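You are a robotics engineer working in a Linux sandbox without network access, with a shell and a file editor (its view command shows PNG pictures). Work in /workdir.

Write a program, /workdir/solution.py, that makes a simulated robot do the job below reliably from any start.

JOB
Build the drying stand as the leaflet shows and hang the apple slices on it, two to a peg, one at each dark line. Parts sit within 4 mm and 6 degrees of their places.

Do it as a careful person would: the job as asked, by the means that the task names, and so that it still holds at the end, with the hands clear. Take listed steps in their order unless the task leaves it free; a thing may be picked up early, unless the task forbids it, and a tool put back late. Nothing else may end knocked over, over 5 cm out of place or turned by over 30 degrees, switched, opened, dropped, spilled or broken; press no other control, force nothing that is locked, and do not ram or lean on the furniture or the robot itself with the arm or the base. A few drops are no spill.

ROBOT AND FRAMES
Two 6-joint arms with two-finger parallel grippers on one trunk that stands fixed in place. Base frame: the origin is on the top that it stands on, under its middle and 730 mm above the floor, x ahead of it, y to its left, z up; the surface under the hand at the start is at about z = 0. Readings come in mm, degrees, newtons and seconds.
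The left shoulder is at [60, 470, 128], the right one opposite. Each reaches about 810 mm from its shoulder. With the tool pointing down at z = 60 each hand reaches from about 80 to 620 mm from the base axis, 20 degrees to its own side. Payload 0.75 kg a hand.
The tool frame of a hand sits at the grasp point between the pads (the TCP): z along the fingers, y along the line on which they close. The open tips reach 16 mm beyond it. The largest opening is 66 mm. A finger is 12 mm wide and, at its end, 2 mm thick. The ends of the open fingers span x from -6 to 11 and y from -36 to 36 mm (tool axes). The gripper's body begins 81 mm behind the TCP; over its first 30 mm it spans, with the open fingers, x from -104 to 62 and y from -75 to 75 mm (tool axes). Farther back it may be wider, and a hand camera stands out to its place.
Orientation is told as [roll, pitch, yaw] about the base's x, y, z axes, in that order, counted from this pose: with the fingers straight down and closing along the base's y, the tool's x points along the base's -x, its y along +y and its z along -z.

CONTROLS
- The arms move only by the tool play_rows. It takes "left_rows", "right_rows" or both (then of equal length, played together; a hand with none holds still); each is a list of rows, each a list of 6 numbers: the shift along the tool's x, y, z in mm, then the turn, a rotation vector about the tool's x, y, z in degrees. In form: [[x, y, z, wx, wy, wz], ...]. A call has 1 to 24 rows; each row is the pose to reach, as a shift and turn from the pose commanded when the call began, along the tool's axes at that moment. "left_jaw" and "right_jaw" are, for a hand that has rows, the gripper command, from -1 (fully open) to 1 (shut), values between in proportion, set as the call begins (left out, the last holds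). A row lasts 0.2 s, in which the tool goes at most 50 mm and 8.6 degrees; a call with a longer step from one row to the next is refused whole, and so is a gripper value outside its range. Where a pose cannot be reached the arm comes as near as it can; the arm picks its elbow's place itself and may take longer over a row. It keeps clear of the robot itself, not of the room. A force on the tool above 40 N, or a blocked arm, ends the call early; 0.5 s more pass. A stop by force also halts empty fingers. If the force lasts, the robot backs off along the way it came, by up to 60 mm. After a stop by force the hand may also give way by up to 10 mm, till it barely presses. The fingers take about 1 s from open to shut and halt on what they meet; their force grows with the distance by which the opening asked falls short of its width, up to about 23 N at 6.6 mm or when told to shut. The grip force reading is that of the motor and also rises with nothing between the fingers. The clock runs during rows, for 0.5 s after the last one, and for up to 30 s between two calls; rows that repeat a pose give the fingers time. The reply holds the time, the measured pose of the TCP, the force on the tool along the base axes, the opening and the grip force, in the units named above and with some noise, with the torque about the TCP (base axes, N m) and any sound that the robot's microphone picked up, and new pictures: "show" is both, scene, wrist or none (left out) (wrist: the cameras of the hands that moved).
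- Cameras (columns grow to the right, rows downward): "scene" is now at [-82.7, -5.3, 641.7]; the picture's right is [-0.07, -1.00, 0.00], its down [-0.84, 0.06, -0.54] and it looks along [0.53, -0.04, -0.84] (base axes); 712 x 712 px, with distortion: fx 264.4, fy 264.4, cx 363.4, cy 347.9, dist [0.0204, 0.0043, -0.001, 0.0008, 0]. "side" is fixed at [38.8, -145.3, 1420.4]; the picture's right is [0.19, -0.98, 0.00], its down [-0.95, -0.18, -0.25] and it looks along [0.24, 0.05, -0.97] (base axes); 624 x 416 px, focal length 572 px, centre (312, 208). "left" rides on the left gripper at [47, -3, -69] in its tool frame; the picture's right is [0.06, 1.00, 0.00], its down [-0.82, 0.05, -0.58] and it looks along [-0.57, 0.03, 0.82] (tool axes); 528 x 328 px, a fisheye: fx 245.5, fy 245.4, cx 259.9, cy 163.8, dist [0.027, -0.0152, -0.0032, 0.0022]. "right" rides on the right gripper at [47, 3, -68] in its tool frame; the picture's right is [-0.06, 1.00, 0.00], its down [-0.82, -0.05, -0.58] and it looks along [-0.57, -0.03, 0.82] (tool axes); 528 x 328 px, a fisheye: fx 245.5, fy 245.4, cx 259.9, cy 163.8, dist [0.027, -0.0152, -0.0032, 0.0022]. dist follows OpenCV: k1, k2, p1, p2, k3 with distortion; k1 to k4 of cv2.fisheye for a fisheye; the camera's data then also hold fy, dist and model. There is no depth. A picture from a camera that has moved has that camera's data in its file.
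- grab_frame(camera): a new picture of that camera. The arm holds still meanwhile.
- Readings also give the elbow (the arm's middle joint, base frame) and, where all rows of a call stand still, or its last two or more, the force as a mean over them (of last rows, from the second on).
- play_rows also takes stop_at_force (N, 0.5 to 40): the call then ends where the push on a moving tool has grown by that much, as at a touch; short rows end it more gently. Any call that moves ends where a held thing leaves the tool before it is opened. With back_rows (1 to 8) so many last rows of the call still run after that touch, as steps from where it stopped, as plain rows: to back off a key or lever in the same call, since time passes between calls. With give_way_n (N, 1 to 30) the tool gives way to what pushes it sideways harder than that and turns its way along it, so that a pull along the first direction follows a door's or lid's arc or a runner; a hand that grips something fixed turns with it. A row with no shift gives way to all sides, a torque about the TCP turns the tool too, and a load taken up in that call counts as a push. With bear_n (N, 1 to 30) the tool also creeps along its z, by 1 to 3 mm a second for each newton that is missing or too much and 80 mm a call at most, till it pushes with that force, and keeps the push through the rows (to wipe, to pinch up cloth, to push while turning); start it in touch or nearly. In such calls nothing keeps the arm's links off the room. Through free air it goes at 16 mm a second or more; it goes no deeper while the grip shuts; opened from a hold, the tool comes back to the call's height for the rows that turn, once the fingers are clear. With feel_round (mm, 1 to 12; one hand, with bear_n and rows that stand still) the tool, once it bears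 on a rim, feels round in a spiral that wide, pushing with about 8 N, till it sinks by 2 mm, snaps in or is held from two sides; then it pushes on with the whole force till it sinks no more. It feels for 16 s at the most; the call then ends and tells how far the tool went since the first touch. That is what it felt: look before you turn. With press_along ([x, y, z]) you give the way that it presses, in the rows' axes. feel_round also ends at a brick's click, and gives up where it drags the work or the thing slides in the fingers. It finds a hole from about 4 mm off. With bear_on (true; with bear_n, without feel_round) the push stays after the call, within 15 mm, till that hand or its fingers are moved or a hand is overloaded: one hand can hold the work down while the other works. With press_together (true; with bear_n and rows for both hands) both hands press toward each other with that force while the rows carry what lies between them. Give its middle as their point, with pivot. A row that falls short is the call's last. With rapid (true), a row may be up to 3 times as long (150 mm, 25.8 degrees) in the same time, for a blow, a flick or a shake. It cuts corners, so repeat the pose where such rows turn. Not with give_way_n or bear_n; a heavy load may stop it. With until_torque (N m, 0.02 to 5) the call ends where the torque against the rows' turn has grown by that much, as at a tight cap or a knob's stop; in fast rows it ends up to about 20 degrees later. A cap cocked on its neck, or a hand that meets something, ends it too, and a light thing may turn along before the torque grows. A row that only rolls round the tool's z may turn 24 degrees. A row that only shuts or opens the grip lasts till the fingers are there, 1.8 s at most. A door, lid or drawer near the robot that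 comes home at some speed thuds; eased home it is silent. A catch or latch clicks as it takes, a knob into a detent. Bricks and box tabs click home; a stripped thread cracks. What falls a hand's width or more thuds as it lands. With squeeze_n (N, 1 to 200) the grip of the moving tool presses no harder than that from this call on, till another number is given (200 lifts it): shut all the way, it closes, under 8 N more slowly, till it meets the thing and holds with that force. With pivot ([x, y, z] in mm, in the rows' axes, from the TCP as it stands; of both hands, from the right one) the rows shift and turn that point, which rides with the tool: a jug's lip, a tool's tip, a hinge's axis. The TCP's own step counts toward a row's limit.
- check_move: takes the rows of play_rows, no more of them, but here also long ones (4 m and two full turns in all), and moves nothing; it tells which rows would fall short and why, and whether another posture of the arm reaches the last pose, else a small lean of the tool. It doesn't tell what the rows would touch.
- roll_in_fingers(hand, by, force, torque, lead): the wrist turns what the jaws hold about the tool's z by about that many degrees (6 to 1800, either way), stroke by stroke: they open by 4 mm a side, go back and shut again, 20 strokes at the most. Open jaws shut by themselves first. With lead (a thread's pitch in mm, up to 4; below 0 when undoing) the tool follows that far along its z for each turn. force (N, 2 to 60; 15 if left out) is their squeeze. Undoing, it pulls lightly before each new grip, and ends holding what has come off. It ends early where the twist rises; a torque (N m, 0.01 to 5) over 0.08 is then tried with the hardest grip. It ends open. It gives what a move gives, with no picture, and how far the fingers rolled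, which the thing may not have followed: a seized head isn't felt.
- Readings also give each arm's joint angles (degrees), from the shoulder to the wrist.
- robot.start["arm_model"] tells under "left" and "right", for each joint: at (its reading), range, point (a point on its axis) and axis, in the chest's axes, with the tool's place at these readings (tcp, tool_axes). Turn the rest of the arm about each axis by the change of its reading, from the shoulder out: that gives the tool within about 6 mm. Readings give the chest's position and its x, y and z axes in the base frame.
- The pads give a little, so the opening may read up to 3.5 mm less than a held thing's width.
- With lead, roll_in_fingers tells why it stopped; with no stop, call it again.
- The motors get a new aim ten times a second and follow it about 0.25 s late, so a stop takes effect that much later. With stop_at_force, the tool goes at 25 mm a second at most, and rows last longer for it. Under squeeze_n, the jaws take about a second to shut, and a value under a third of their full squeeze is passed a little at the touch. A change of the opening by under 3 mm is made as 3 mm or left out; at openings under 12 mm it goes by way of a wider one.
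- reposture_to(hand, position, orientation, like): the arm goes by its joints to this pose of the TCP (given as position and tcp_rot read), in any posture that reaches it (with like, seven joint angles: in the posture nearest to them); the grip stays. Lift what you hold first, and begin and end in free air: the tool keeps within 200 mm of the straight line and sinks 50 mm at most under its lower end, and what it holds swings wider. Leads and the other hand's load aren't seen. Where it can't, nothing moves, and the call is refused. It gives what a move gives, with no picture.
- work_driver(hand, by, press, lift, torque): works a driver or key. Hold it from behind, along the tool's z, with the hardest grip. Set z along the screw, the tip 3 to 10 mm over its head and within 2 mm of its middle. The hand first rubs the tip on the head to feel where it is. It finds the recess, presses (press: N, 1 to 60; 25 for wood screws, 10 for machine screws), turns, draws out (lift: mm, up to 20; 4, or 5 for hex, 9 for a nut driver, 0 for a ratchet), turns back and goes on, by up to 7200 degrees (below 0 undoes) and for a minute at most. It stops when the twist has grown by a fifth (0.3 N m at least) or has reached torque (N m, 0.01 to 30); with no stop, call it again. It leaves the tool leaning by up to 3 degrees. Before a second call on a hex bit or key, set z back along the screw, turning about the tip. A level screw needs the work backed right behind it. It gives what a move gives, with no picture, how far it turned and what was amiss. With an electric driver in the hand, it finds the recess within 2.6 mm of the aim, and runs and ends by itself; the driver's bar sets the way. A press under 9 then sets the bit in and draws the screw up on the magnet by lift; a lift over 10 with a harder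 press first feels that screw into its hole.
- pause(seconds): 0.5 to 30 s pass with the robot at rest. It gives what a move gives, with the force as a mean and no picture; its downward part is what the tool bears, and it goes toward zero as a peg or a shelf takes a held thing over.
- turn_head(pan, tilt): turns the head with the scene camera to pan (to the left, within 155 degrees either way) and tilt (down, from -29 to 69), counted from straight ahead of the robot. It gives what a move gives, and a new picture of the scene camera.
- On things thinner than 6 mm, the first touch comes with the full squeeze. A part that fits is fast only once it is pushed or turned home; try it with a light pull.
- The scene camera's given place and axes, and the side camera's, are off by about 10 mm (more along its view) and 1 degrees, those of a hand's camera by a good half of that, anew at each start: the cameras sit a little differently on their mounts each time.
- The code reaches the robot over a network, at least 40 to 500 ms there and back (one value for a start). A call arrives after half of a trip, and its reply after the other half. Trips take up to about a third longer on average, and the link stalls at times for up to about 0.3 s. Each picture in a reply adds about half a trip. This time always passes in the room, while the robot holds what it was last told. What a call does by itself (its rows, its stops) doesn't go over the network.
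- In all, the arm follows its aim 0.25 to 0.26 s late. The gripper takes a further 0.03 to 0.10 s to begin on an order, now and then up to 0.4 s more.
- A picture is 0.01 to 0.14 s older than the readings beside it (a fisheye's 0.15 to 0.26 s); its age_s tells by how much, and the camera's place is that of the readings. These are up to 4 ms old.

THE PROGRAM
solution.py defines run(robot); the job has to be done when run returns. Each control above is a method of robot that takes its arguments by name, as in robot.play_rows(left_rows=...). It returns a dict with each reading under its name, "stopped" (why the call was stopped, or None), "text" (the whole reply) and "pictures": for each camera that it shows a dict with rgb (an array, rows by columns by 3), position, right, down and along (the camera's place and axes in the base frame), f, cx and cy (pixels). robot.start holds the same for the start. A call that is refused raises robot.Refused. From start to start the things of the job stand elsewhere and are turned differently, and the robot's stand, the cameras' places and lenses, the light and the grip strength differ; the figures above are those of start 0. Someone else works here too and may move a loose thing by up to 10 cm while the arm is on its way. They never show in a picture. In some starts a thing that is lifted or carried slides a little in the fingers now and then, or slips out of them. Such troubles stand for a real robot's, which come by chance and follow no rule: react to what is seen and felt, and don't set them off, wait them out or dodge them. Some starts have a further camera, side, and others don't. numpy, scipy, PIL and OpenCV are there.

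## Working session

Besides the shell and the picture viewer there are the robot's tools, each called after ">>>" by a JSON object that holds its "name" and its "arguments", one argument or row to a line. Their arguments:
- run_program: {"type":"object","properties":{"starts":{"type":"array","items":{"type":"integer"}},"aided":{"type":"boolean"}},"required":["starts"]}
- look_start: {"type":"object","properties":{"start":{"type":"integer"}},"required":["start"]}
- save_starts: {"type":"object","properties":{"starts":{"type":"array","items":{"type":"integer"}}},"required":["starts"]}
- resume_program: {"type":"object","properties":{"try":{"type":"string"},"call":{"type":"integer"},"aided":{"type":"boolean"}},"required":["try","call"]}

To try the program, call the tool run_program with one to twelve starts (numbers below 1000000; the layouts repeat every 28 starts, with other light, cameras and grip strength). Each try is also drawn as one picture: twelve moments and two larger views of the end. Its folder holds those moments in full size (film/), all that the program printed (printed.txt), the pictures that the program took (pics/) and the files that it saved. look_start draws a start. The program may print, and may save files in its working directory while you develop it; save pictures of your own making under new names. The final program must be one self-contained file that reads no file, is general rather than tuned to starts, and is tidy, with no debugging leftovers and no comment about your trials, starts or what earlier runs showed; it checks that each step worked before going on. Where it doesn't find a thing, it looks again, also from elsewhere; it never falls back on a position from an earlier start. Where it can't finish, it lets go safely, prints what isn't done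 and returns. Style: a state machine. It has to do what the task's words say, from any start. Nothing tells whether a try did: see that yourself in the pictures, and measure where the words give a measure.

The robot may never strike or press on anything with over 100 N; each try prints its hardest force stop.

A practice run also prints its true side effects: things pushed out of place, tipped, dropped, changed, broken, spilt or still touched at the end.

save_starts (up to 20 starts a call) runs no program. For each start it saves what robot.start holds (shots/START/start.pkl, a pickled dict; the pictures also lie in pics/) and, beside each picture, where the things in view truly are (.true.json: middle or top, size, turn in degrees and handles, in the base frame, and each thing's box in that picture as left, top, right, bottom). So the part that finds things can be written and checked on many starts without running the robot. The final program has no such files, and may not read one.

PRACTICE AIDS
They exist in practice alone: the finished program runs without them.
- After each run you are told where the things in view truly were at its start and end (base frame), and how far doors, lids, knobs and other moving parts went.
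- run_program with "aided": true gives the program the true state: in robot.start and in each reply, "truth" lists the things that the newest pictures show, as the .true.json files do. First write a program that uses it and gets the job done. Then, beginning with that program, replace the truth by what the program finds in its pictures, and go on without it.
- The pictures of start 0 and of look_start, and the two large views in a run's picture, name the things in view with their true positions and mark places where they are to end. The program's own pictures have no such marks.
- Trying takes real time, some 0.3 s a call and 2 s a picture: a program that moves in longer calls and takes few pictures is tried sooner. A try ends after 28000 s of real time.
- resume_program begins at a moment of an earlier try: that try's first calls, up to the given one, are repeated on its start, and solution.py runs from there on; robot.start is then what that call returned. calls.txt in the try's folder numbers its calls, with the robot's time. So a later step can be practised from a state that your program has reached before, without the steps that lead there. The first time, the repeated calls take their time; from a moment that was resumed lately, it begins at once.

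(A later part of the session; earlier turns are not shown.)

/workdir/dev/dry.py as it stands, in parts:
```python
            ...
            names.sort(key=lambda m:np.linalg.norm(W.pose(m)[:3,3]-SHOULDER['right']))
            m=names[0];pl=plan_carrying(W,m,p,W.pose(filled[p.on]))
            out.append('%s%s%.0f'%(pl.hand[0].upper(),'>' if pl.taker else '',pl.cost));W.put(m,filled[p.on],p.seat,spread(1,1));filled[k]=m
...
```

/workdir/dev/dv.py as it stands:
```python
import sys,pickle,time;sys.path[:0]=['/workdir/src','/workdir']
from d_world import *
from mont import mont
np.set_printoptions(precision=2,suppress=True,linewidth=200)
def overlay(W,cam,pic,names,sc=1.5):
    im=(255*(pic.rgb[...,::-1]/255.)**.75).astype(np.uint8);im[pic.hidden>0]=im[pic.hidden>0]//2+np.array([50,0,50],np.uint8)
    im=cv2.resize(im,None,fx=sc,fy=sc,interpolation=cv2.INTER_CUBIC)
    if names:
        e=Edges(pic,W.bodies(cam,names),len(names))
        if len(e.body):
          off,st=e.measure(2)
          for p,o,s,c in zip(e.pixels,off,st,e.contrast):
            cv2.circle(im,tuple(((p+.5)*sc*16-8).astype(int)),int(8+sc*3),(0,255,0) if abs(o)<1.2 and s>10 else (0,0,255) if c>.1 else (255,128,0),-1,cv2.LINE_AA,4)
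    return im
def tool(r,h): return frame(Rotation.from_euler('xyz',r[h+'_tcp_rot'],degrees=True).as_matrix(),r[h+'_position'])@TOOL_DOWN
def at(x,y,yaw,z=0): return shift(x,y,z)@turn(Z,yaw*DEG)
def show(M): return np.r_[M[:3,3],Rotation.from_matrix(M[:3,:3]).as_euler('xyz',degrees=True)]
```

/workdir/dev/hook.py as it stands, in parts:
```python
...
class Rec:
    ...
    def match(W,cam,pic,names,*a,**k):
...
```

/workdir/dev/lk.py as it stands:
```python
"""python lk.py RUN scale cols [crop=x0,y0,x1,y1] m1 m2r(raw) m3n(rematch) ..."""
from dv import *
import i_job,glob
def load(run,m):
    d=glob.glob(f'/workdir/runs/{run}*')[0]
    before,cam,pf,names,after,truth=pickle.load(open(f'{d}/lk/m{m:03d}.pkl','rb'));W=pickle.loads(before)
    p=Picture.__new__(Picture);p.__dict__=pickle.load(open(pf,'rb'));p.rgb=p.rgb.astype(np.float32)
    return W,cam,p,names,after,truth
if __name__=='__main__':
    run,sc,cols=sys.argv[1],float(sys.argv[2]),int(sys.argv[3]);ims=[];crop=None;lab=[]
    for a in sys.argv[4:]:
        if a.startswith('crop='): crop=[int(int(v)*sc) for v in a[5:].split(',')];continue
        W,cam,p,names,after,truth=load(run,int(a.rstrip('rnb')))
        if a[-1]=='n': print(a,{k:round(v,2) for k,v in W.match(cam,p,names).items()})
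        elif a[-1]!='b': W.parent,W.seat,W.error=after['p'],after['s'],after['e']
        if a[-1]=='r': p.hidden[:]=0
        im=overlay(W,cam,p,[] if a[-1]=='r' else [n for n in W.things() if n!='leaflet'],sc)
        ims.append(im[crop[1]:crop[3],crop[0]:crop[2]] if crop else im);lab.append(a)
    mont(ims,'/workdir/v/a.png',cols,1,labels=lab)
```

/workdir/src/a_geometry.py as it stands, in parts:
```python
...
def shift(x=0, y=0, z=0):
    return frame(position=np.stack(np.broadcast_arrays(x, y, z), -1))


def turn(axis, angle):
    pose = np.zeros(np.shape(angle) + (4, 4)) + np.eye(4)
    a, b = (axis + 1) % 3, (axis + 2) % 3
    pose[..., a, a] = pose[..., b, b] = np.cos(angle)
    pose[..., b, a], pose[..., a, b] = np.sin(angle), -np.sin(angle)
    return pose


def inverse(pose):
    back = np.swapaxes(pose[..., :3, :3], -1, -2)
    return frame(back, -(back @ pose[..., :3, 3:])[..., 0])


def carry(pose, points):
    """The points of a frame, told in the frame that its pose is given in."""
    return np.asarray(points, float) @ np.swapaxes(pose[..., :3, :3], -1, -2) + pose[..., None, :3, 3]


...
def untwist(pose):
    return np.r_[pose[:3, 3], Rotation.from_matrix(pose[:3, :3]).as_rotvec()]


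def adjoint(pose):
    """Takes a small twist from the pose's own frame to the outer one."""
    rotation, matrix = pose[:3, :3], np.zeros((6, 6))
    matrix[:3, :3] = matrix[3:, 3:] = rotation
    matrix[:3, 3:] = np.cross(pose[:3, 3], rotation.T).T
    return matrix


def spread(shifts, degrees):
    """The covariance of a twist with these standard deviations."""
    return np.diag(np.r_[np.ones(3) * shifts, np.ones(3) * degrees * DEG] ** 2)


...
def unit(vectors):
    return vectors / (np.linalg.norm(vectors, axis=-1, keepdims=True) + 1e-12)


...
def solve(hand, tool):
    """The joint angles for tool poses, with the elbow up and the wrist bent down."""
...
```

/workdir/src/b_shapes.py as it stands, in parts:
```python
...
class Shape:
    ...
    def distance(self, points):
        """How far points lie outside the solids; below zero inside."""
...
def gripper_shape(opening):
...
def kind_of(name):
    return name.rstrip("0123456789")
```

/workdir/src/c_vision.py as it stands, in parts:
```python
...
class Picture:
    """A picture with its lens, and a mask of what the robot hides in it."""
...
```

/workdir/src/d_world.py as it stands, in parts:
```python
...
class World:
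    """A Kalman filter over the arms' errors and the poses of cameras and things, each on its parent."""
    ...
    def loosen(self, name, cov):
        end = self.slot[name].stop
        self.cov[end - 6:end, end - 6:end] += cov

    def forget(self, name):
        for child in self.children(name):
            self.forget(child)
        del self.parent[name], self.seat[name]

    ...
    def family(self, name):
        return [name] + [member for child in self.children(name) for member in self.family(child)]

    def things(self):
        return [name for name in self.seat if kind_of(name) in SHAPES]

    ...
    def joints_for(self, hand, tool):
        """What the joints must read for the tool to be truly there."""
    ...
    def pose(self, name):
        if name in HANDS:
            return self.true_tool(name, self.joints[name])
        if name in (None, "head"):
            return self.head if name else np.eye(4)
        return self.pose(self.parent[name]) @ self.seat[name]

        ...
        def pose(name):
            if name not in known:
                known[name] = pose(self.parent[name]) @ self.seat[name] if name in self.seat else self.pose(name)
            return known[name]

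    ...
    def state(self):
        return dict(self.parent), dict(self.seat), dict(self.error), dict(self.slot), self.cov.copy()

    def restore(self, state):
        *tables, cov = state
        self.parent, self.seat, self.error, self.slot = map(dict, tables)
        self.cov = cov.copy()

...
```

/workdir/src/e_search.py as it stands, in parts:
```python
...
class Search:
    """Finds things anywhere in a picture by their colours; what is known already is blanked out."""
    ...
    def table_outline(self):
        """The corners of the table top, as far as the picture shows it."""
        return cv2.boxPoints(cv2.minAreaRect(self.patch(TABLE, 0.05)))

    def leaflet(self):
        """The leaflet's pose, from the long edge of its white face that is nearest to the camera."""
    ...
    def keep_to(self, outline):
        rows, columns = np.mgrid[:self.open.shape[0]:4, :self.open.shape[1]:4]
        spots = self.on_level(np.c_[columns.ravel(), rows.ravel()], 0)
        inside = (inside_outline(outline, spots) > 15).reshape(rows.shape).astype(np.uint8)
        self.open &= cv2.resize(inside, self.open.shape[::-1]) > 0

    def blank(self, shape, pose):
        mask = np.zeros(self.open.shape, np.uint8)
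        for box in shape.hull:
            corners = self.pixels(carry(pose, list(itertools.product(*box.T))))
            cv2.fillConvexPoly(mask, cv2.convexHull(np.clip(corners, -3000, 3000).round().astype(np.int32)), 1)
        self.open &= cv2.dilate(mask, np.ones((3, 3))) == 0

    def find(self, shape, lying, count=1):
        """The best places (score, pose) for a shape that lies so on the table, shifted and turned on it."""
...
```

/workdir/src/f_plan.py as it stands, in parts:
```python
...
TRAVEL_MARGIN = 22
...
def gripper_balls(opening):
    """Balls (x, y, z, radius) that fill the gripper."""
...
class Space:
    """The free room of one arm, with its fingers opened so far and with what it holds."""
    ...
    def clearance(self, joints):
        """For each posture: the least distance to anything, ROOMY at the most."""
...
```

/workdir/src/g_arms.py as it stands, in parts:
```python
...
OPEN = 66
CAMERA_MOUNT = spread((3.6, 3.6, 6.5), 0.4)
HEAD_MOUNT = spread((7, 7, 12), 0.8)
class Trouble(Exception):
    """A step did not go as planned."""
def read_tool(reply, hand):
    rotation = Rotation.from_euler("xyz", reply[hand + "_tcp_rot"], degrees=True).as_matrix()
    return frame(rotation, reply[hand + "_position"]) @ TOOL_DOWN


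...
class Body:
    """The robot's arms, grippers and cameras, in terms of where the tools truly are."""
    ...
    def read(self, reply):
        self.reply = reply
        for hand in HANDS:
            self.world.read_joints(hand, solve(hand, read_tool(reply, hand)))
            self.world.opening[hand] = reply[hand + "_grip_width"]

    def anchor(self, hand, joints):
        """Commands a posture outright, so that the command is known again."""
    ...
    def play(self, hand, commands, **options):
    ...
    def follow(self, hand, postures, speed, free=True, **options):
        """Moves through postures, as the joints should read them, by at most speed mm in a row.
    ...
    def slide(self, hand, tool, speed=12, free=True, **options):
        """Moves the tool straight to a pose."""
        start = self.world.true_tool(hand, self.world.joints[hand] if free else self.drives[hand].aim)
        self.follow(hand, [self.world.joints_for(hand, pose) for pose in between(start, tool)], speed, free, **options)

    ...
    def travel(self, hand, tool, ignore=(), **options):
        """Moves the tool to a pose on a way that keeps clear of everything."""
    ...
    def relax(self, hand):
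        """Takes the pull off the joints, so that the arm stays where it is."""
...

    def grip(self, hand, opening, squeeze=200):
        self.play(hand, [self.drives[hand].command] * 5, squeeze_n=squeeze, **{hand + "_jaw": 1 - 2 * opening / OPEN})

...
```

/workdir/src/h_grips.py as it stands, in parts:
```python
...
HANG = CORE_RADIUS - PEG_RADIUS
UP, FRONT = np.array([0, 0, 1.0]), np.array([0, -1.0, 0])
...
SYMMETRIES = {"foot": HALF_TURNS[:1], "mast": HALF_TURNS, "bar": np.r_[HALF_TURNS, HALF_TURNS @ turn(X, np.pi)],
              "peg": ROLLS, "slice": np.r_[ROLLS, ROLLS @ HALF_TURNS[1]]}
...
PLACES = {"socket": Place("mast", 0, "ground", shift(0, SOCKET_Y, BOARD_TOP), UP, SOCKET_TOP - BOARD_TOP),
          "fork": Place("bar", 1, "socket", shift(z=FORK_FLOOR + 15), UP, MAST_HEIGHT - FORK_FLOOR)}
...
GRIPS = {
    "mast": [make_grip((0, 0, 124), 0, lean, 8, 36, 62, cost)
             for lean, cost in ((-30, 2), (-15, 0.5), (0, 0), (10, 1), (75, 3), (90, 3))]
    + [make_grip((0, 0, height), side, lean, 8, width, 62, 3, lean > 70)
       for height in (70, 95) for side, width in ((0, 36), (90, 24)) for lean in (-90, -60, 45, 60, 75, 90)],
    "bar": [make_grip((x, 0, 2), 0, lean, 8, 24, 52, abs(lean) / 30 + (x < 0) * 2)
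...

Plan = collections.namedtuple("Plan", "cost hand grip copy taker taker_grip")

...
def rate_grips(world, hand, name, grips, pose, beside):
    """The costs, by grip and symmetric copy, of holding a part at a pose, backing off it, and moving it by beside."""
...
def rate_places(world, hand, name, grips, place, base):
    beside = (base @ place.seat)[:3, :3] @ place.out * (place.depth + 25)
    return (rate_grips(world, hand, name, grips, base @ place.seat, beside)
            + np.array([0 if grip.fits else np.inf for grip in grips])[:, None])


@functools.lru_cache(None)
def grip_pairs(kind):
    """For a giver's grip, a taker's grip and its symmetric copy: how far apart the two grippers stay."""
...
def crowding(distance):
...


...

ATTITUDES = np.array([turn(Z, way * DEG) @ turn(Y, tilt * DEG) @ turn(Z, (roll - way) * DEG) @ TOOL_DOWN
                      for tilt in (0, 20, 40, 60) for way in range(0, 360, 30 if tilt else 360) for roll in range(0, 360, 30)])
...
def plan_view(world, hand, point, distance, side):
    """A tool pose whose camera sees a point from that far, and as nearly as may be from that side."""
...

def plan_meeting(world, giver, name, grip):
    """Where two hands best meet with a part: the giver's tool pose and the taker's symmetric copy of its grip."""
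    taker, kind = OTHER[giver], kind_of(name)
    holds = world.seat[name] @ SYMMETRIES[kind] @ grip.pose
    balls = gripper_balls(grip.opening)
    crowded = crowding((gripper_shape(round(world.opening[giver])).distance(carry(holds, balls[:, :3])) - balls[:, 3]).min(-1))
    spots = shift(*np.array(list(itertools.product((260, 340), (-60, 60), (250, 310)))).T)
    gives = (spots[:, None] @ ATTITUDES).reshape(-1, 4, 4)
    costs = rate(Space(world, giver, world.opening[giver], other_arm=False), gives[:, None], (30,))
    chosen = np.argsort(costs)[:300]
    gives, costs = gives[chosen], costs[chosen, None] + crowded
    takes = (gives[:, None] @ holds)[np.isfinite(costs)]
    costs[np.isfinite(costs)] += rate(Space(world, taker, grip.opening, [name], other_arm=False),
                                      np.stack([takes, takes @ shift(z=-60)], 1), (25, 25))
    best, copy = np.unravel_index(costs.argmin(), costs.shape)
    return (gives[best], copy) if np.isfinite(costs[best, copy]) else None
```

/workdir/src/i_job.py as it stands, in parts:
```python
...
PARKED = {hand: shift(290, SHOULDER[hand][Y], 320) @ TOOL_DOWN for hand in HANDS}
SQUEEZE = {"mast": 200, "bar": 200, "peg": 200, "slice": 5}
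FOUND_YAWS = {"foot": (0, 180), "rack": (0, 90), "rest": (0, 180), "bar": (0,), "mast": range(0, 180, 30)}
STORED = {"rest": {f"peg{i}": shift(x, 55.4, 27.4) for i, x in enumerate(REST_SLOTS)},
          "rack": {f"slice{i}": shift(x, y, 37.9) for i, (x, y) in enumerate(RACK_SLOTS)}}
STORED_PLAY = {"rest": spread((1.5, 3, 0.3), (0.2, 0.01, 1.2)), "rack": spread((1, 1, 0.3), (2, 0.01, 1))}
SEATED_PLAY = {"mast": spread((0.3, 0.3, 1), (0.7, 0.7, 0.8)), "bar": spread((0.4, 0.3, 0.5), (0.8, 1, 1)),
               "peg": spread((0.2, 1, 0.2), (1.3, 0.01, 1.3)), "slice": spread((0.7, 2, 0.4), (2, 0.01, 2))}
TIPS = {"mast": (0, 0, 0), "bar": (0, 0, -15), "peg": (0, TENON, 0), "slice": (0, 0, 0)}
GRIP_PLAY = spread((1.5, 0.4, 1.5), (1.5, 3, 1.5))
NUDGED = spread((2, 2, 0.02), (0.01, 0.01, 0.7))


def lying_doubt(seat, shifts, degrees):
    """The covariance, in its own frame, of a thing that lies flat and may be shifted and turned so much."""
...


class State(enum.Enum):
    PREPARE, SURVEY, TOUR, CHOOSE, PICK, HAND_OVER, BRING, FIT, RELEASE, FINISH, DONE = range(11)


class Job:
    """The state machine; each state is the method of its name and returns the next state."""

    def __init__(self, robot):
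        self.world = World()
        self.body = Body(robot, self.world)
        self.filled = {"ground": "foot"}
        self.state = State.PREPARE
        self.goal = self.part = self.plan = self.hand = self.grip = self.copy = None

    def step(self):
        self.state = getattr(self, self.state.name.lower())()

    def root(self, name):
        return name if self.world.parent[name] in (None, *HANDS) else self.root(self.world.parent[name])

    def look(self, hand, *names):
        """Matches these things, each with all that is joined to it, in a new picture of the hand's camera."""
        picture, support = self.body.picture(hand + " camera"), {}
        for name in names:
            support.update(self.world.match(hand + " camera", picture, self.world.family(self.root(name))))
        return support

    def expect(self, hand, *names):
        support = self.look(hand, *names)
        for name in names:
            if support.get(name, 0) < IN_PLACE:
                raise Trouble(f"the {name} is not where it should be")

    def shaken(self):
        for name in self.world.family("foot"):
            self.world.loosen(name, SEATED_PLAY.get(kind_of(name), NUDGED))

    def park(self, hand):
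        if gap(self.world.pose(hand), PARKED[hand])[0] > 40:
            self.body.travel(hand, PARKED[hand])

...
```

```bash
cd /workdir; tail -32 runs/016_start1/log.txt | head -14 | cut -c1-150; python - <<'E'
import pickle
for n,name,k,r in pickle.load(open('runs/016_start1/calls.pkl','rb'))[-4:]: print(n,r['clock'],r['right_grip_width'],r['right_grasp_force'],r['right_position'],r['right_wrist_force'],r['stopped']);
print(r['text'][:600])
E
grep -A60 "PICK peg3" runs/016_start12/log.txt | cut -c1-130 | head -52
```

```text
   m56 c21 r mast:1.00
   m57 c21 r right:0.92
      c22 r moved 365.0 miss 1.50 mm 0.24 deg [-0.22 -0.12 -0.17  0.06  0.07 -0.12] [-1 -1  1  1  1  1]
== c22 t57 real44 CHOOSE None None None
== c22 t57 real45 PICK mast socket None
      c25 r moved 501.0 miss 1.20 mm 0.23 deg [ 0.04  0.19 -0.23  0.11 -0.03 -0.15] [ 1  1 -1  1 -1 -1]
   m58 c26 r mast:0.98
      c27 r moved 33.5 miss 1.27 mm 0.35 deg [-0.01  0.02  0.13  0.01  0.15  0.13] [ 1  1  1  1 -1 -1]
   m59 c28 r mast:0.85
      c29 r moved 16.8 miss 1.05 mm 0.22 deg [-0.02  0.11  0.02  0.02 -0.07  0.12] [ 1  1  1  1 -1 -1]
      c30 r moved 5.9 miss 1.75 mm 0.17 deg [-0.01 -0.12 -0.13  0.01  0.15  0.28] [ 1  1  1  1 -1 -1]
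      c31 r moved 1.7 miss 0.57 mm 0.29 deg [ 0.   -0.13  0.12 -0.15 -0.22 -0.07] [ 0  1  1  0 -1 -1]
Traceback (most recent call last):
  File "/workdir/dev/hook.py", line 54, in run
32 75.3 61.9 0.1 [145.6, 21.8, 141.1] [2.3, 3.5, 0.7] None
33 77.4 35.4 32.4 [145.5, 21.7, 141.0] [0.4, 2.8, 0.4] None
34 79.0 35.4 32.9 [145.5, 21.7, 141.0] [1.7, 2.6, 0.6] None
35 81.8 0.0 25.5 [146.3, 21.3, 181.0] [0.6, 2.8, 0.9] stopped in row 9 (right hand): the held thing left the tool; the commanded pose is now the measured one
clock: 81.8
left_position: [286.2, 465.8, 317.2]
left_tcp_rot: [-0.9, -2.4, 0.1]
left_wrist_force: [1.0, -0.1, -0.9]
left_mean force: [0.22, -0.1, 0.4]
left_torque: [0.01, -0.02, 0.01]
left_grip_width: 66.0
left_grasp_force: 0.0
left_joint angles: [0.3, -24.1, 0.0, 96.6, 0.9, 105.2, 0.6]
left_elbow: [-7.9, 470.0, 425.9]
right_position: [146.3, 21.3, 181.0]
right_tcp_rot: [-1.2, -32.3, 157.4]
right_wrist_force: [0.6, 2.8, 0.9]
right_mean force: [0.71, 0.28, -3.31]
right_torque: [-0.05, 0.13, -0.01]
right_grip_width: 0.0
right_grasp_force: 25.5
right_joint angles: [67.7, 25.7, 0.0, 68.7, 32.4, 8
== c104 t214 real191 PICK peg3 hole 1 right
      c105 r moved 295.6 miss 1.90 mm 0.32 deg [-0.14 -0.07 -0.31  0.02  0.06 -0.09] [-1 -1  1  0  1 -1]
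      c108 l moved 485.8 miss 1.80 mm 0.48 deg [ 0.06  0.16 -0.07  0.04  0.37  0.04] [-1  1 -1  1 -1  1]
   m82 c109 l rest:0.83 p0:0.89 p1:0.94 p2:0.96 p3:0.99
      c110 l moved 33.6 miss 0.84 mm 0.37 deg [ 0.13  0.01 -0.19 -0.39  0.27  0.21] [ 1  1 -1  1 -1 -1]
   m83 c111 l rest:0.87 p0:0.70 p1:0.93 p2:0.97 p3:0.92
      c112 l moved 16.4 miss 1.30 mm 0.58 deg [ 0.13 -0.17  0.02 -0.35 -0.31 -0.  ] [ 1  1 -1  1 -1 -1]
      c113 l moved 9.0 miss 0.41 mm 0.24 deg [ 0.01 -0.07  0.25  0.18 -0.37 -0.09] [ 1  1 -1  1 -1 -1]
      c117 l moved 39.4 miss 5.71 mm 0.76 deg [ 0.01  0.45  0.29  0.2  -0.05  0.06] [ 0 -1 -1 -1  1  1]
   m84 c118 l p3:0.81
== c118 t254 real221 BRING peg3 hole 1 left
      c119 l moved 164.5 miss 3.39 mm 0.51 deg [-0.12 -0.15 -0.2   0.21 -0.1  -0.03] [ 1  1  1  1 -1 -1]
   m85 c120 l foot:0.95 mast:0.93 bar:0.95
   m86 c120 l p3:0.95
== c120 t259 real226 FIT peg3 hole 1 left
      c121 l moved 21.9 miss 2.08 mm 0.37 deg [ 0.23  0.15 -0.23 -0.21  0.29  0.45] [ 1  1 -1  1 -1  1]
   m87 c122 l foot:0.92 mast:0.94 bar:0.98
   m88 c122 l p3:0.97
      c123 l moved 2.4 miss 0.73 mm 0.13 deg [-0.04  0.12 -0.28 -0.15  0.23  0.09] [ 1  1 -1  1 -1 -1]
   m89 c124 l foot:0.92 mast:0.89 bar:0.99
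   m90 c124 l p3:0.97
      c125 l moved 2.2 miss 1.40 mm 0.25 deg [ 0.05  0.07 -0.28  0.02  0.08 -0.09] [ 1 -1  1  1 -1  0]
      c126 l moved 2.5 miss 1.26 mm 0.10 deg [ 0.03  0.04  0.14 -0.07 -0.2  -0.04] [-1 -1  1  0 -1  1]
      c127 l moved 1.2 miss 1.62 mm 0.39 deg [-0.07  0.05  0.11  0.17  0.28 -0.16] [-1 -1 -1  1  1  0]
      c128 l moved 2.7 miss 1.44 mm 0.34 deg [-0.06  0.04 -0.29 -0.31  0.23 -0.04] [ 1 -1 -1 -1 -1  1]
20.0 [  0.7 -20.6   0.1  -0.1  -0.3  -0.1] [-2.4, 7.9, -1.4] 9.6
16.0 [  0.6 -17.1  -0.5  -0.1  -0.2  -0. ] [-2.6, 8.6, -1.6] 9.6
12.0 [  1.  -13.6  -0.   -0.2  -0.2  -0. ] [-3.6, 8.3, -0.6] 9.6
8.0 [  1.1 -11.5   0.   -0.3  -0.1  -0.1] [-5.3, 11.0, -2.5] 9.6
4.0 [  1.  -10.8  -0.4  -0.5  -0.1  -0.3] [-5.2, 10.7, -0.8] 9.6
0.0 [ 2.  -8.6 -0.5 -0.7 -0.1 -0.3] [-7.3, 11.8, -1.7] 9.6
-4.0 [ 2.7 -6.3 -0.3 -0.4  0.  -0.5] [-5.3, 10.9, -0.3] 9.7
   m91 c136 l foot:0.92 mast:0.89 bar:0.95
   m92 c136 l p3:0.77
[  2.6 -20.4  -1.5   1.4  -0.1   4. ]
== c136 t279 real250 RELEASE peg3 hole 1 left
      c139 l moved 57.2 miss 2.78 mm 0.30 deg [-0.06  0.13  0.34  0.28 -0.18 -0.22] [-1 -1 -1  0  1  0]
   m93 c140 l foot:0.96 mast:0.85 bar:1.00 p3:0.01
Traceback (most recent call last):
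  File "/workdir/dev/hook.py", line 54, in run
    job.step()
    ~~~~~~~~^^
  File "/workdir/src/i_job.py", line 39, in step
    self.state = getattr(self, self.state.name.lower())()
                 ~~~~~~~~~~~~~~~~~~~~~~~~~~~~~~~~~~~~~~^^
  File "/workdir/src/i_job.py", line 234, in release
    self.expect(hand, self.part)
    ~~~~~~~~~~~^^^^^^^^^^^^^^^^^
  File "/workdir/src/i_job.py", line 55, in expect
    raise Trouble(f"the {name} is not where it should be")
g_arms.Trouble: the peg3 is not where it should be
```

```bash
cd /workdir/dev; python lk.py 016_start12 2.2 2 crop=100,0,420,200 90 90r 92 92r
```

```text
(no output)
```

View /workdir/v/a.png

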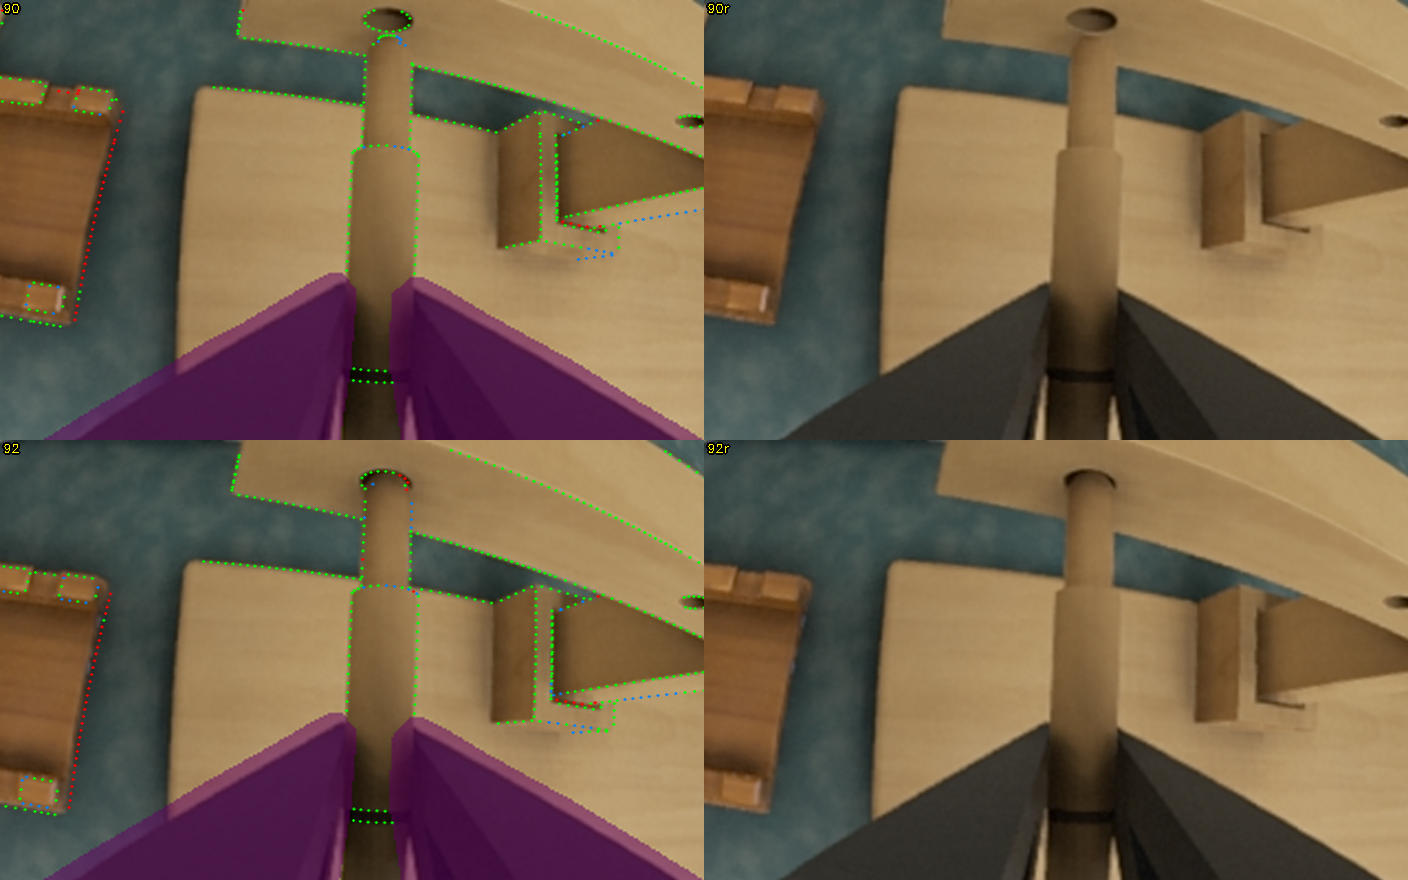

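```bash
cd /workdir
python - <<'E'
p='src/h_grips.py';s=open(p).read()
a=s.index("@functools.lru_cache(None)\ndef grip_pairs");b=s.index("ATTITUDES =")
s=s[:a]+'''def crowding(kind, giver):
    """The costs, by a taker's grip and its symmetric copy, of its nearness to a giver that holds the part so."""
    distances = []
    for grip in GRIPS[kind]:
        balls = gripper_balls(grip.opening)
        tools = inverse(giver.pose) @ SYMMETRIES[kind] @ grip.pose
        distances.append((gripper_shape(giver.opening).distance(carry(tools, balls[:, :3])) - balls[:, 3]).min(-1))
    distances = np.array(distances)
    return np.where(distances > 14, (np.maximum(35 - distances, 0) / 10) ** 2, np.inf)


@functools.lru_cache(None)
def pair_costs(kind):
    return np.array([crowding(kind, grip).min(1) for grip in GRIPS[kind]])


def put_costs(world, hand, name, place, base):
    grips = GRIPS[place.kind]
    return rate_places(world, hand, name, grips, place, base).min(1) + [grip.cost for grip in grips]


def plan_picking(world, name, place, base):
    """The best way to pick a part for a place, where it goes with that hand or by way of the other."""
    grips, plans = GRIPS[place.kind], []
    puts = {hand: put_costs(world, hand, name, place, base) for hand in HANDS}
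    for hand in HANDS:
        takes = rate_grips(world, hand, name, grips, world.pose(name), 45 * UP)
        passing = PASSING + (puts[OTHER[hand]] + pair_costs(place.kind)).min(1) + [grip.cost / 2 for grip in grips]
        costs = takes + np.minimum(puts[hand], passing)[:, None]
        best, copy = np.unravel_index(costs.argmin(), costs.shape)
        plans.append(Plan(costs.min(), hand, grips[best], copy))
    return min(plans, key=lambda plan: plan.cost)


def plan_putting(world, hand, name, grip, place, base):
    """The best way on for a part that a hand holds: with that hand, or with another grip of the other."""
    own = rate_places(world, hand, name, [grip], place, base)[0]
    passing = PASSING + put_costs(world, OTHER[hand], name, place, base) + crowding(place.kind, grip).min(1)
    return min(Plan(own.min(), hand, grip, own.argmin()),
               Plan(passing.min(), OTHER[hand], GRIPS[place.kind][passing.argmin()], None), key=lambda plan: plan.cost)


'''+s[b:]
s=s.replace('Plan = collections.namedtuple("Plan", "cost hand grip copy taker taker_grip")','Plan = collections.namedtuple("Plan", "cost hand grip copy")\nPASSING = 8')
a=s.index("def plan_meeting");b=s.index("    spots = shift(")
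s=s[:a]+'''def plan_meeting(world, giver, name, held, grip):
    """Where two hands best meet with a part: the giver's tool pose and the taker's symmetric copy of its grip."""
    taker, kind = OTHER[giver], kind_of(name)
    holds = world.seat[name] @ SYMMETRIES[kind] @ grip.pose
    crowded = crowding(kind, held)[[other is grip for other in GRIPS[kind]]][0]
'''+s[b:]
open(p,'w').write(s)

p='src/i_job.py';s=open(p).read()
a=s.index("class State")
s=s[:a]+'''class State(enum.Enum):
    (PREPARE, SURVEY, TOUR, CHOOSE, PICK, DECIDE, HAND_OVER, BRING, LINE_UP, PUSH, RELEASE, INSPECT, RECOVER, GIVE_UP,
     DONE) = range(15)


class Job:
    """The state machine; each state is the method of its name and returns the next state."""

    def __init__(self, robot):
        self.world = World()
        self.body = Body(robot, self.world)
        self.filled = {"ground": "foot"}
        self.state, self.troubles, self.misses = State.PREPARE, [], 0
        self.goal = self.part = self.plan = self.hand = self.grip = self.copy = None

    def step(self):
        try:
            self.state = getattr(self, self.state.name.lower())()
        except (Trouble, self.body.robot.Refused) as trouble:
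            print(trouble)
            self.troubles.append(trouble)
            self.state = (State.DONE if self.state is State.GIVE_UP
                          else State.RECOVER if len(self.troubles) < MOST_TROUBLES else State.GIVE_UP)

    @property
    def place(self):
        return PLACES[self.goal]

    @property
    def base(self):
        return self.filled[self.place.on]

    def root(self, name):
        return name if self.world.parent[name] in (None, *HANDS) else self.root(self.world.parent[name])

    def unsettle(self, name, share=1):
        """Allows for a thing's having moved: within its play, or a little in the fingers or on the table."""
        world = self.world
        if world.parent[name] in HANDS:
            into = adjoint(inverse(world.seat[name]))
            doubt = into @ GRIP_PLAY @ into.T
        elif world.parent[name] is None:
            doubt = lying_doubt(world.seat[name], 2, 0.7 + 100 / SHAPES[kind_of(name)].size)
        else:
            doubt = SEATED_PLAY[kind_of(name)]
        world.loosen(name, doubt * share ** 2)

    def shake(self, name, share=1):
        for member in self.world.family(self.root(name)):
            self.unsettle(member, share)

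    def look(self, hand, *names):
        """Matches these things, each with all that is joined to it, in a new picture of the hand's camera."""
        world, camera = self.world, hand + " camera"
        picture, support = self.body.picture(camera), {}
        for name in names:
            start, best = world.state(), (-1, None, {})
            for share in (0, 1, 3):
                world.restore(start)
                self.shake(name, share)
                found = world.match(camera, picture, world.family(self.root(name)))
                best = max(best, (found.get(name, 0) - 0.03 * share, world.state(), found), key=lambda entry: entry[0])
                if best[0] > SURE:
                    break
            world.restore(best[1])
            support.update(best[2])
        return support

    def expect(self, hand, *names):
        support = self.look(hand, *names)
        for name in names:
            if support.get(name, 0) < IN_PLACE:
                raise Trouble(f"the {name} is not where it should be")

    def park(self, hand):
        if gap(self.world.pose(hand), PARKED[hand])[0] > 40:
            self.body.travel(hand, PARKED[hand])

    def prepare(self):
        world, body, start = self.world, self.body, self.body.reply
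        for hand in HANDS:
            picture = Picture(start["pictures"][hand])
            world.put(hand + " camera", hand, inverse(read_tool(start, hand)) @ picture.pose, CAMERA_MOUNT)
            world.match(hand + " camera", picture, [hand])
        for hand in HANDS:
            body.anchor(hand, solve(hand, shift(*world.pose(hand)[:2, 3], PARKED[hand][Z, 3]) @ TOOL_DOWN))
            body.slide(hand, PARKED[hand], 40)
        body.robot.turn_head(pan=0, tilt=63)
        world.put("scene", "head", np.eye(4), HEAD_MOUNT)
        return State.SURVEY

    def survey(self):
        world, picture = self.world, self.body.picture("scene")
        astray = [name for name in FOUND_YAWS if name not in world.seat or world.parent[name] is None
                  and world.match("scene", picture, world.family(name)).get(name, 1) < IN_PLACE]
        search = Search(picture, world.pose("scene"))
        outline = search.table_outline()
        search.keep_to(outline)
        if "leaflet" not in world.seat:
            world.wall = np.sort(outline[:, X])[2:].mean()
            world.put("leaflet", None, search.leaflet(), spread(1, 1))
        for name in world.things():
            if self.root(name) not in astray:
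                search.blank(SHAPES[kind_of(name)], world.pose(name))
        for name in astray:
            shape, new = SHAPES[name], name not in world.seat
            _, seat = search.find(shape, shift(z=-shape.bounds[0, Z]))[0]
            doubt = lying_doubt(seat, 20, 12 if name == "mast" else 3)
            world.put(name, None, seat, doubt)
            for child, child_seat in STORED.get(name, {}).items() if new else ():
                world.put(child, name, child_seat, STORED_PLAY[name])
            world.choose("scene", picture, name, None, [seat @ turn(Z, yaw * DEG) for yaw in FOUND_YAWS[name]], doubt)
            search.eye = world.pose("scene")
            for member in world.family(name):
                search.blank(SHAPES[kind_of(member)], world.pose(member))
        return State.CHOOSE if self.goal else State.TOUR

    def tour(self):
        world, body = self.world, self.body
        for hand, sights in (("left", ("rest", "foot", "rest")), ("right", ("rack", "foot", "bar", "foot"))):
            for number, name in enumerate(sights):
                point = world.pose(name)[:3, 3] + 20 * UP
                side = unit(SHOULDER[hand] - point) * (0.6, 0.6, 0) + UP + turn(Z, 2.0 * number)[:3, 0] * 0.5
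                tool = plan_view(world, hand, point, 230 if number else 320, side)
                if tool is not None:
                    body.travel(hand, tool)
                    picture = body.picture(hand + " camera")
                    if not number:
                        seat = world.seat[name]
                        world.choose(hand + " camera", picture, name, None,
                                     [seat @ turn(Z, yaw * DEG) for yaw in FOUND_YAWS[name]], lying_doubt(seat, 8, 2))
                    for other in dict.fromkeys((name, *FOUND_YAWS)):
                        if number or other != name:
                            world.match(hand + " camera", picture, world.family(other))
                    picture.hidden[:] = 0
                    world.match(hand + " camera", picture, [hand])
            self.park(hand)
        return State.CHOOSE

    def choose(self):
        world = self.world
        if self.hand:
            return State.DECIDE
        open_places = [goal for goal in PLACES if goal not in self.filled]
        if not open_places:
            return State.INSPECT
        step = min(PLACES[goal].step for goal in open_places)

        def remoteness(pose):
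            return np.linalg.norm(pose[:3, 3] - SHOULDER["right"])

        self.goal = max((goal for goal in open_places if PLACES[goal].step == step),
                        key=lambda goal: remoteness(world.pose(self.filled[PLACES[goal].on]) @ PLACES[goal].seat))
        parts = [name for name in world.things() if kind_of(name) == self.place.kind and name not in self.filled.values()]
        if not parts:
            raise Trouble(f"no {self.place.kind} is left")
        self.part = min(parts, key=lambda name: remoteness(world.pose(name)))
        self.plan, self.misses = plan_picking(world, self.part, self.place, world.pose(self.base)), 0
        if np.isinf(self.plan.cost):
            raise Trouble(f"no hand can bring the {self.part} to the {self.goal}")
        return State.PICK

    def take(self, hand, grip, copy):
        """Comes up to the part, looking on the way, and shuts the fingers on it."""
        world, body, name = self.world, self.body, self.part
        hold = SYMMETRIES[kind_of(name)][copy] @ grip.pose
        body.grip(hand, grip.opening)
        body.travel(hand, world.pose(name) @ hold @ shift(z=-60))
        self.expect(hand, name)
        body.slide(hand, world.pose(name) @ hold @ shift(z=-25))
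        self.expect(hand, name)
        body.slide(hand, world.pose(name) @ hold @ shift(z=-8))
        body.settle(hand, world.pose(name) @ hold, within=(1.5, 1, 1.5))
        body.relax(hand)
        body.grip(hand, 0, SQUEEZE[kind_of(name)])
        body.grip(hand, 0, SQUEEZE[kind_of(name)])
        if not -4 < world.opening[hand] - grip.width < 2:
            raise Trouble(f"the fingers missed the {name}")
        self.shake(name, 0.5)
        world.put(name, hand, inverse(grip.pose), np.zeros((6, 6)))
        self.unsettle(name)
        self.hand, self.grip = hand, grip

    def pick(self):
        self.park(OTHER[self.plan.hand])
        self.take(*self.plan[1:])
        self.body.slide(self.hand, shift(z=45) @ self.world.pose(self.hand))
        self.expect(self.hand, self.part)
        return State.DECIDE

    def decide(self):
        world = self.world
        self.grip = self.grip._replace(pose=inverse(world.seat[self.part]))
        self.plan = plan_putting(world, self.hand, self.part, self.grip, self.place, world.pose(self.base))
        if np.isinf(self.plan.cost):
            raise Trouble(f"no hand can bring the {self.part} to the {self.goal}")
        return State.BRING if self.plan.hand == self.hand else State.HAND_OVER

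    def hand_over(self):
        world, body, giver, held = self.world, self.body, self.hand, self.grip
        meeting = plan_meeting(world, giver, self.part, held, self.plan.grip)
        if meeting is None:
            raise Trouble(f"the hands find no place to pass the {self.part} on")
        body.travel(giver, meeting[0])
        body.relax(giver)
        self.unsettle(self.part, 0.5)
        self.expect(giver, self.part)
        self.take(self.plan.hand, self.plan.grip, meeting[1])
        body.grip(giver, held.opening)
        body.slide(giver, world.pose(giver) @ shift(z=-60))
        self.park(giver)
        self.expect(self.hand, self.part)
        return State.DECIDE

    def aim(self, out, roll=0):
        """The tool pose that holds the part so far out from its seat; a slice is held clear of its peg."""
        place = self.place
        return (self.world.pose(self.base) @ shift(*(place.out * out + UP * HANG * (place.kind == "slice"))) @ place.seat
                @ turn(Y, roll * DEG) @ self.copy @ inverse(self.world.seat[self.part]))

    def remaining(self):
        """How far the part still is from its seat, along the way in."""
        return ((inverse(self.world.pose(self.base)) @ self.world.pose(self.part)) - self.place.seat)[:3, 3] @ self.place.out

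    def offset(self):
        return untwist(inverse(self.world.pose(self.base) @ self.place.seat) @ self.world.pose(self.part) @ inverse(self.copy) @ shift(*TIPS[self.place.kind])) / np.repeat([1, DEG], 3) - np.r_[TIPS[self.place.kind], 0, 0, 0]

    def settle(self, out):
        tip = self.world.seat[self.part] @ inverse(self.copy) @ shift(*TIPS[self.place.kind])
        self.body.settle(self.hand, self.aim(out), tip, (1.3 if self.place.kind == "slice" else 0.6) + abs(self.place.out))

    def bring(self):
        self.copy = SYMMETRIES[self.place.kind][self.plan.copy]
        self.body.travel(self.hand, self.aim(self.place.depth + STAND_OFF))
        self.unsettle(self.part)
        self.expect(self.hand, self.base, self.part)
        return State.LINE_UP

    def line_up(self):
        self.body.slide(self.hand, self.aim(self.place.depth + 7))
        for out in (4, 3):
            self.unsettle(self.part, 0.2)
            self.expect(self.hand, self.base, self.part)
            self.settle(self.place.depth + out)
        return State.PUSH

    def push(self):
        body, hand, place = self.body, self.hand, self.place
        before = self.remaining()
        print("push", self.offset().round(1))
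        if place.kind == "slice":
            body.slide(hand, self.aim(6), 8)
            self.unsettle(self.part, 0.5)
            self.expect(hand, self.base, self.part)
            self.settle(0)
            return State.RELEASE
        goal = place.depth - 9 if before > place.depth - 4 else -3
        for out, roll in zip(np.linspace(before, goal, 5)[1:], (0, 6, -6, 0)):
            if place.kind == "peg" or out == goal:
                body.slide(hand, self.aim(out, roll * (place.kind == "peg")), 4, False)
        self.shake(self.base)
        self.unsettle(self.part, 0.3)
        self.expect(hand, self.base, self.part)
        after = self.remaining()
        print("    ", self.offset().round(1), body.reply[hand + "_wrist_force"])
        if after < (1.2 if place.kind == "peg" else 6):
            return State.RELEASE
        if after < min(before - 2, place.depth - 4):
            return State.PUSH
        self.misses += 1
        body.slide(hand, self.aim(place.depth + 14), 8, False)
        self.shake(self.base)
        if self.misses > MOST_MISSES:
            raise Trouble(f"the {self.part} doesn't go into the {self.goal}")
        self.expect(hand, self.base, self.part)
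        return State.LINE_UP

    def release(self):
        world, body, hand, place = self.world, self.body, self.hand, self.place
        if place.kind == "slice":
            body.slide(hand, shift(z=-HANG) @ self.aim(0), 4)
        body.relax(hand)
        body.grip(hand, self.grip.opening)
        world.put(self.part, self.base, place.seat, SEATED_PLAY[place.kind])
        self.hand = None
        self.shake(self.base)
        body.slide(hand, world.pose(hand) @ shift(z=-60))
        self.expect(hand, self.part)
        print("seated", (untwist(inverse(place.seat) @ world.seat[self.part]) / np.repeat([1, DEG], 3)).round(1))
        self.filled[self.goal] = self.part
        return State.CHOOSE

    def inspect(self):
        for hand in HANDS:
            self.park(hand)
        return State.DONE

    def recover(self):
        world, body = self.world, self.body
        if self.hand and world.opening[self.hand] < self.grip.width - 4:
            world.forget(self.part)
            self.hand = None
        for hand in sorted(HANDS, key=lambda hand: hand == self.hand):
            body.relax(hand)
            if hand != self.hand:
                body.grip(hand, max(world.opening[hand], 20) + 4)
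                if Space(world, hand, world.opening[hand]).clearance(solve(hand, world.pose(hand))) < TRAVEL_MARGIN:
                    body.slide(hand, world.pose(hand) @ shift(z=-50))
            self.park(hand)
        return State.SURVEY

    def give_up(self):
        print("Not done:", ", ".join(goal for goal in PLACES if goal not in self.filled))
        return State.DONE
'''
s=s.replace('NUDGED = spread((2, 2, 0.02), (0.01, 0.01, 0.7))\n','SURE, MOST_TROUBLES, MOST_MISSES = 0.75, 5, 8\n')
open(p,'w').write(s)
p='src/h_grips.py';s=open(p).read()
s=s.replace("place.out * (place.depth + 25)","place.out * (place.depth + STAND_OFF)").replace("PASSING = 8","PASSING = 8\nSTAND_OFF = 20")
open(p,'w').write(s)
p='src/g_arms.py';s=open(p).read()
s=s.replace('''        self.play(hand, [self.drives[hand].command] * 5, squeeze_n=squeeze, **{hand + "_jaw": 1 - 2 * opening / OPEN})''','''        self.play(hand, [self.drives[hand].command] * 5, squeeze_n=squeeze, **{hand + "_jaw": max(1 - 2 * opening / OPEN, -1)})''')
open(p,'w').write(s)
E
sed -i 's/pl=plan_carrying(W,m,p,W.pose(filled\[p.on\]))/pl=plan_picking(W,m,p,W.pose(filled[p.on]))/; s/'"'>' if pl.taker else ''"'/'"''"'/' dev/dry.py
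cat > dev/exp_peg.py <<'E'
import hook,numpy as np,i_job as J
from i_job import *
def trials(job):
    P=hook.P;body=job.body;hand=job.hand;pl=job.place;rng=np.random.default_rng(int(job.body.robot.clock*10))
    for k in range(24):
        mode=k%4;job.line_up();o0=job.offset()
        a=rng.uniform(0,6.28);e=np.array([np.cos(a),0,np.sin(a)])*.8
        def T(out,roll=0,d=0*e): 
            B=job.world.pose(job.base);return B@shift(*(e+d))@inverse(B)@job.aim(out,roll)
        n=24;s=np.linspace(0,1,n+1)[1:];outs=pl.depth+3-12*s;env=np.clip((s-.15)*3,0,1)*np.clip((1-s)*6,0,1)
        rolls=env*7*np.sin(s*4*np.pi)*(mode in(1,3));r=env*1.3*(mode in(2,3))
        tools=[T(o,ro,rr*np.array([np.cos(x*6*np.pi),0,np.sin(x*6*np.pi)])) for o,ro,rr,x in zip(outs,rolls,r,s)]
        body.follow(hand,[job.world.joints_for(hand,t) for t in tools],4,False)
        job.shake(job.base);job.unsettle(job.part,.3);job.look(hand,job.base,job.part)
        P('trial mode',mode,'pre',o0[[0,2]].round(1),'e',e[[0,2]].round(1),'post',job.offset().round(1),'IN' if job.remaining()<pl.depth-4 else 'stuck')
        body.slide(hand,job.aim(pl.depth+14),8,False);job.shake(job.base);job.look(hand,job.base,job.part)
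def stop(job):
    if job.state==State.LINE_UP and job.place.kind=='peg': trials(job);return True
E
cat > solution.py <<'E'
import sys; sys.path.insert(0,'/workdir/dev'); import hook, exp_peg
def run(robot): hook.run(robot, stop=exp_peg.stop)
E
cd dev; python dry.py 1 0 2
```

```text
 1 [ 461. -122.  -97.] 808 R2 | R1 | L3 L3 L16 L17 | R0 R0 R0 R0 | R0 R0 R0 R0 | 14s
 0 [ 497. -120.  180.] 801 L15 | R1 | R15 R3 R3 L4 | Rinf R0 R0 R0 | R9 R0 R0 R0 | 2s
 2 [ 476. -133. -176.] 687 R1 | R1 | R7 R4 R5 L5 | Rinf R0 R0 R0 | Rinf R0 R0 R0 | 2s
```

>>> {"name": "run_program", "arguments": {
  "starts": [12,3]
}}

```text
start 12: the program ran to its end; ended at 800 s after 413 calls; force stops 0; side effects: gr peg is still touched; picture: runs/017_start12/film.png
truly, at the start (base frame, mm): drying stand foot middle [315.0, -176.0, 29.0], turned -88.0 degrees; forked mast middle [129.0, -4.0, 73.0], turned 40.0 degrees; cross bar middle [46.0, -124.0, 15.0], turned -164.0 degrees; drying peg middle [366.0, 171.0, 27.0], turned -96.0 degrees; cored apple slice middle [232.0, -400.0, 38.0], turned -105.0 degrees; cored apple slice middle [212.0, -477.0, 38.0], turned -105.0 degrees; drying peg middle [361.0, 127.0, 27.0], turned -96.0 degrees; cored apple slice middle [275.0, -411.0, 38.0], turned -105.0 degrees; cored apple slice middle [254.0, -488.0, 38.0], turned -105.0 degrees; drying peg middle [357.0, 87.0, 27.0], turned -96.0 degrees; cored apple slice middle [317.0, -423.0, 38.0], turned -105.0 degrees; cored apple slice middle [296.0, -500.0, 38.0], turned -105.0 degrees; drying peg middle [353.0, 45.0, 27.0], turned -96.0 degrees; cored apple slice middle [360.0, -434.0, 38.0], turned -105.0 degrees; cored apple slice middle [339.0, -511.0, 38.0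], turned -105.0 degrees; peg rest middle [349.0, 108.0, 14.0], turned -96.0 degrees
truly, at the end (base frame, mm): drying stand foot middle [315.0, -176.0, 29.0], turned -88.0 degrees; forked mast middle [370.0, -174.0, 97.0], turned -88.0 degrees; cross bar middle [370.0, -174.0, 154.0], turned -90.0 degrees; drying peg middle [366.0, 172.0, 27.0], turned -96.0 degrees; cored apple slice middle [232.0, -400.0, 38.0], turned -105.0 degrees; cored apple slice middle [212.0, -477.0, 38.0], turned -105.0 degrees; drying peg middle [362.0, 128.0, 27.0], turned -96.0 degrees; cored apple slice middle [275.0, -411.0, 38.0], turned -105.0 degrees; cored apple slice middle [254.0, -488.0, 38.0], turned -105.0 degrees; drying peg middle [358.0, 88.0, 27.0], turned -96.0 degrees; cored apple slice middle [317.0, -423.0, 38.0], turned -105.0 degrees; cored apple slice middle [296.0, -500.0, 38.0], turned -105.0 degrees; drying peg middle [276.0, -49.0, 154.0], turned -90.0 degrees; cored apple slice middle [360.0, -434.0, 38.0], turned -105.0 degrees; cored apple slice middle [339.0, -511.0, 38.0], turned -105.0 degrees; peg rest middle [350.0, 109.0, 14.0], turned -96.0 degrees
end LINE_UP 2 calls 413 real 901

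start 3: the program ran to its end; ended at 1031 s after 500 calls; force stops 0; side effects: gr peg is still touched; picture: runs/017_start3/film.png
truly, at the start (base frame, mm): drying stand foot middle [479.0, -190.0, 29.0], turned 3.0 degrees; forked mast middle [261.0, 34.0, 73.0], turned 120.0 degrees; cross bar middle [120.0, -219.0, 15.0], turned 82.0 degrees; drying peg middle [345.0, 267.0, 27.0], turned -80.0 degrees; cored apple slice middle [245.0, -406.0, 38.0], turned -75.0 degrees; cored apple slice middle [266.0, -484.0, 38.0], turned -75.0 degrees; drying peg middle [353.0, 224.0, 27.0], turned -80.0 degrees; cored apple slice middle [287.0, -395.0, 38.0], turned -75.0 degrees; cored apple slice middle [308.0, -472.0, 38.0], turned -75.0 degrees; drying peg middle [360.0, 184.0, 27.0], turned -80.0 degrees; cored apple slice middle [330.0, -384.0, 38.0], turned -75.0 degrees; cored apple slice middle [351.0, -461.0, 38.0], turned -75.0 degrees; drying peg middle [367.0, 143.0, 27.0], turned -80.0 degrees; cored apple slice middle [372.0, -372.0, 38.0], turned -75.0 degrees; cored apple slice middle [393.0, -450.0, 38.0], turned -75.0 degrees; peg rest middle [347.0, 202.0, 14.0], turned -80.0 degrees
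truly, at the end (base frame, mm): drying stand foot middle [479.0, -190.0, 29.0], turned 3.0 degrees; forked mast middle [477.0, -135.0, 97.0], turned 3.0 degrees; cross bar middle [477.0, -135.0, 154.0], turned -179.0 degrees; drying peg middle [344.0, 269.0, 27.0], turned -80.0 degrees; cored apple slice middle [245.0, -406.0, 38.0], turned -75.0 degrees; cored apple slice middle [266.0, -484.0, 38.0], turned -75.0 degrees; drying peg middle [352.0, 226.0, 27.0], turned -80.0 degrees; cored apple slice middle [287.0, -395.0, 38.0], turned -75.0 degrees; cored apple slice middle [308.0, -472.0, 38.0], turned -75.0 degrees; drying peg middle [360.0, 187.0, 27.0], turned -80.0 degrees; cored apple slice middle [330.0, -384.0, 38.0], turned -75.0 degrees; cored apple slice middle [351.0, -461.0, 38.0], turned -75.0 degrees; drying peg middle [610.0, -215.0, 154.0], turned 5.0 degrees; cored apple slice middle [372.0, -372.0, 38.0], turned -75.0 degrees; cored apple slice middle [393.0, -450.0, 38.0], turned -75.0 degrees; slice rack middle [319.0, -428.0, 12.0], turned -75.0 degrees
end LINE_UP 2 calls 500 real 1096
```

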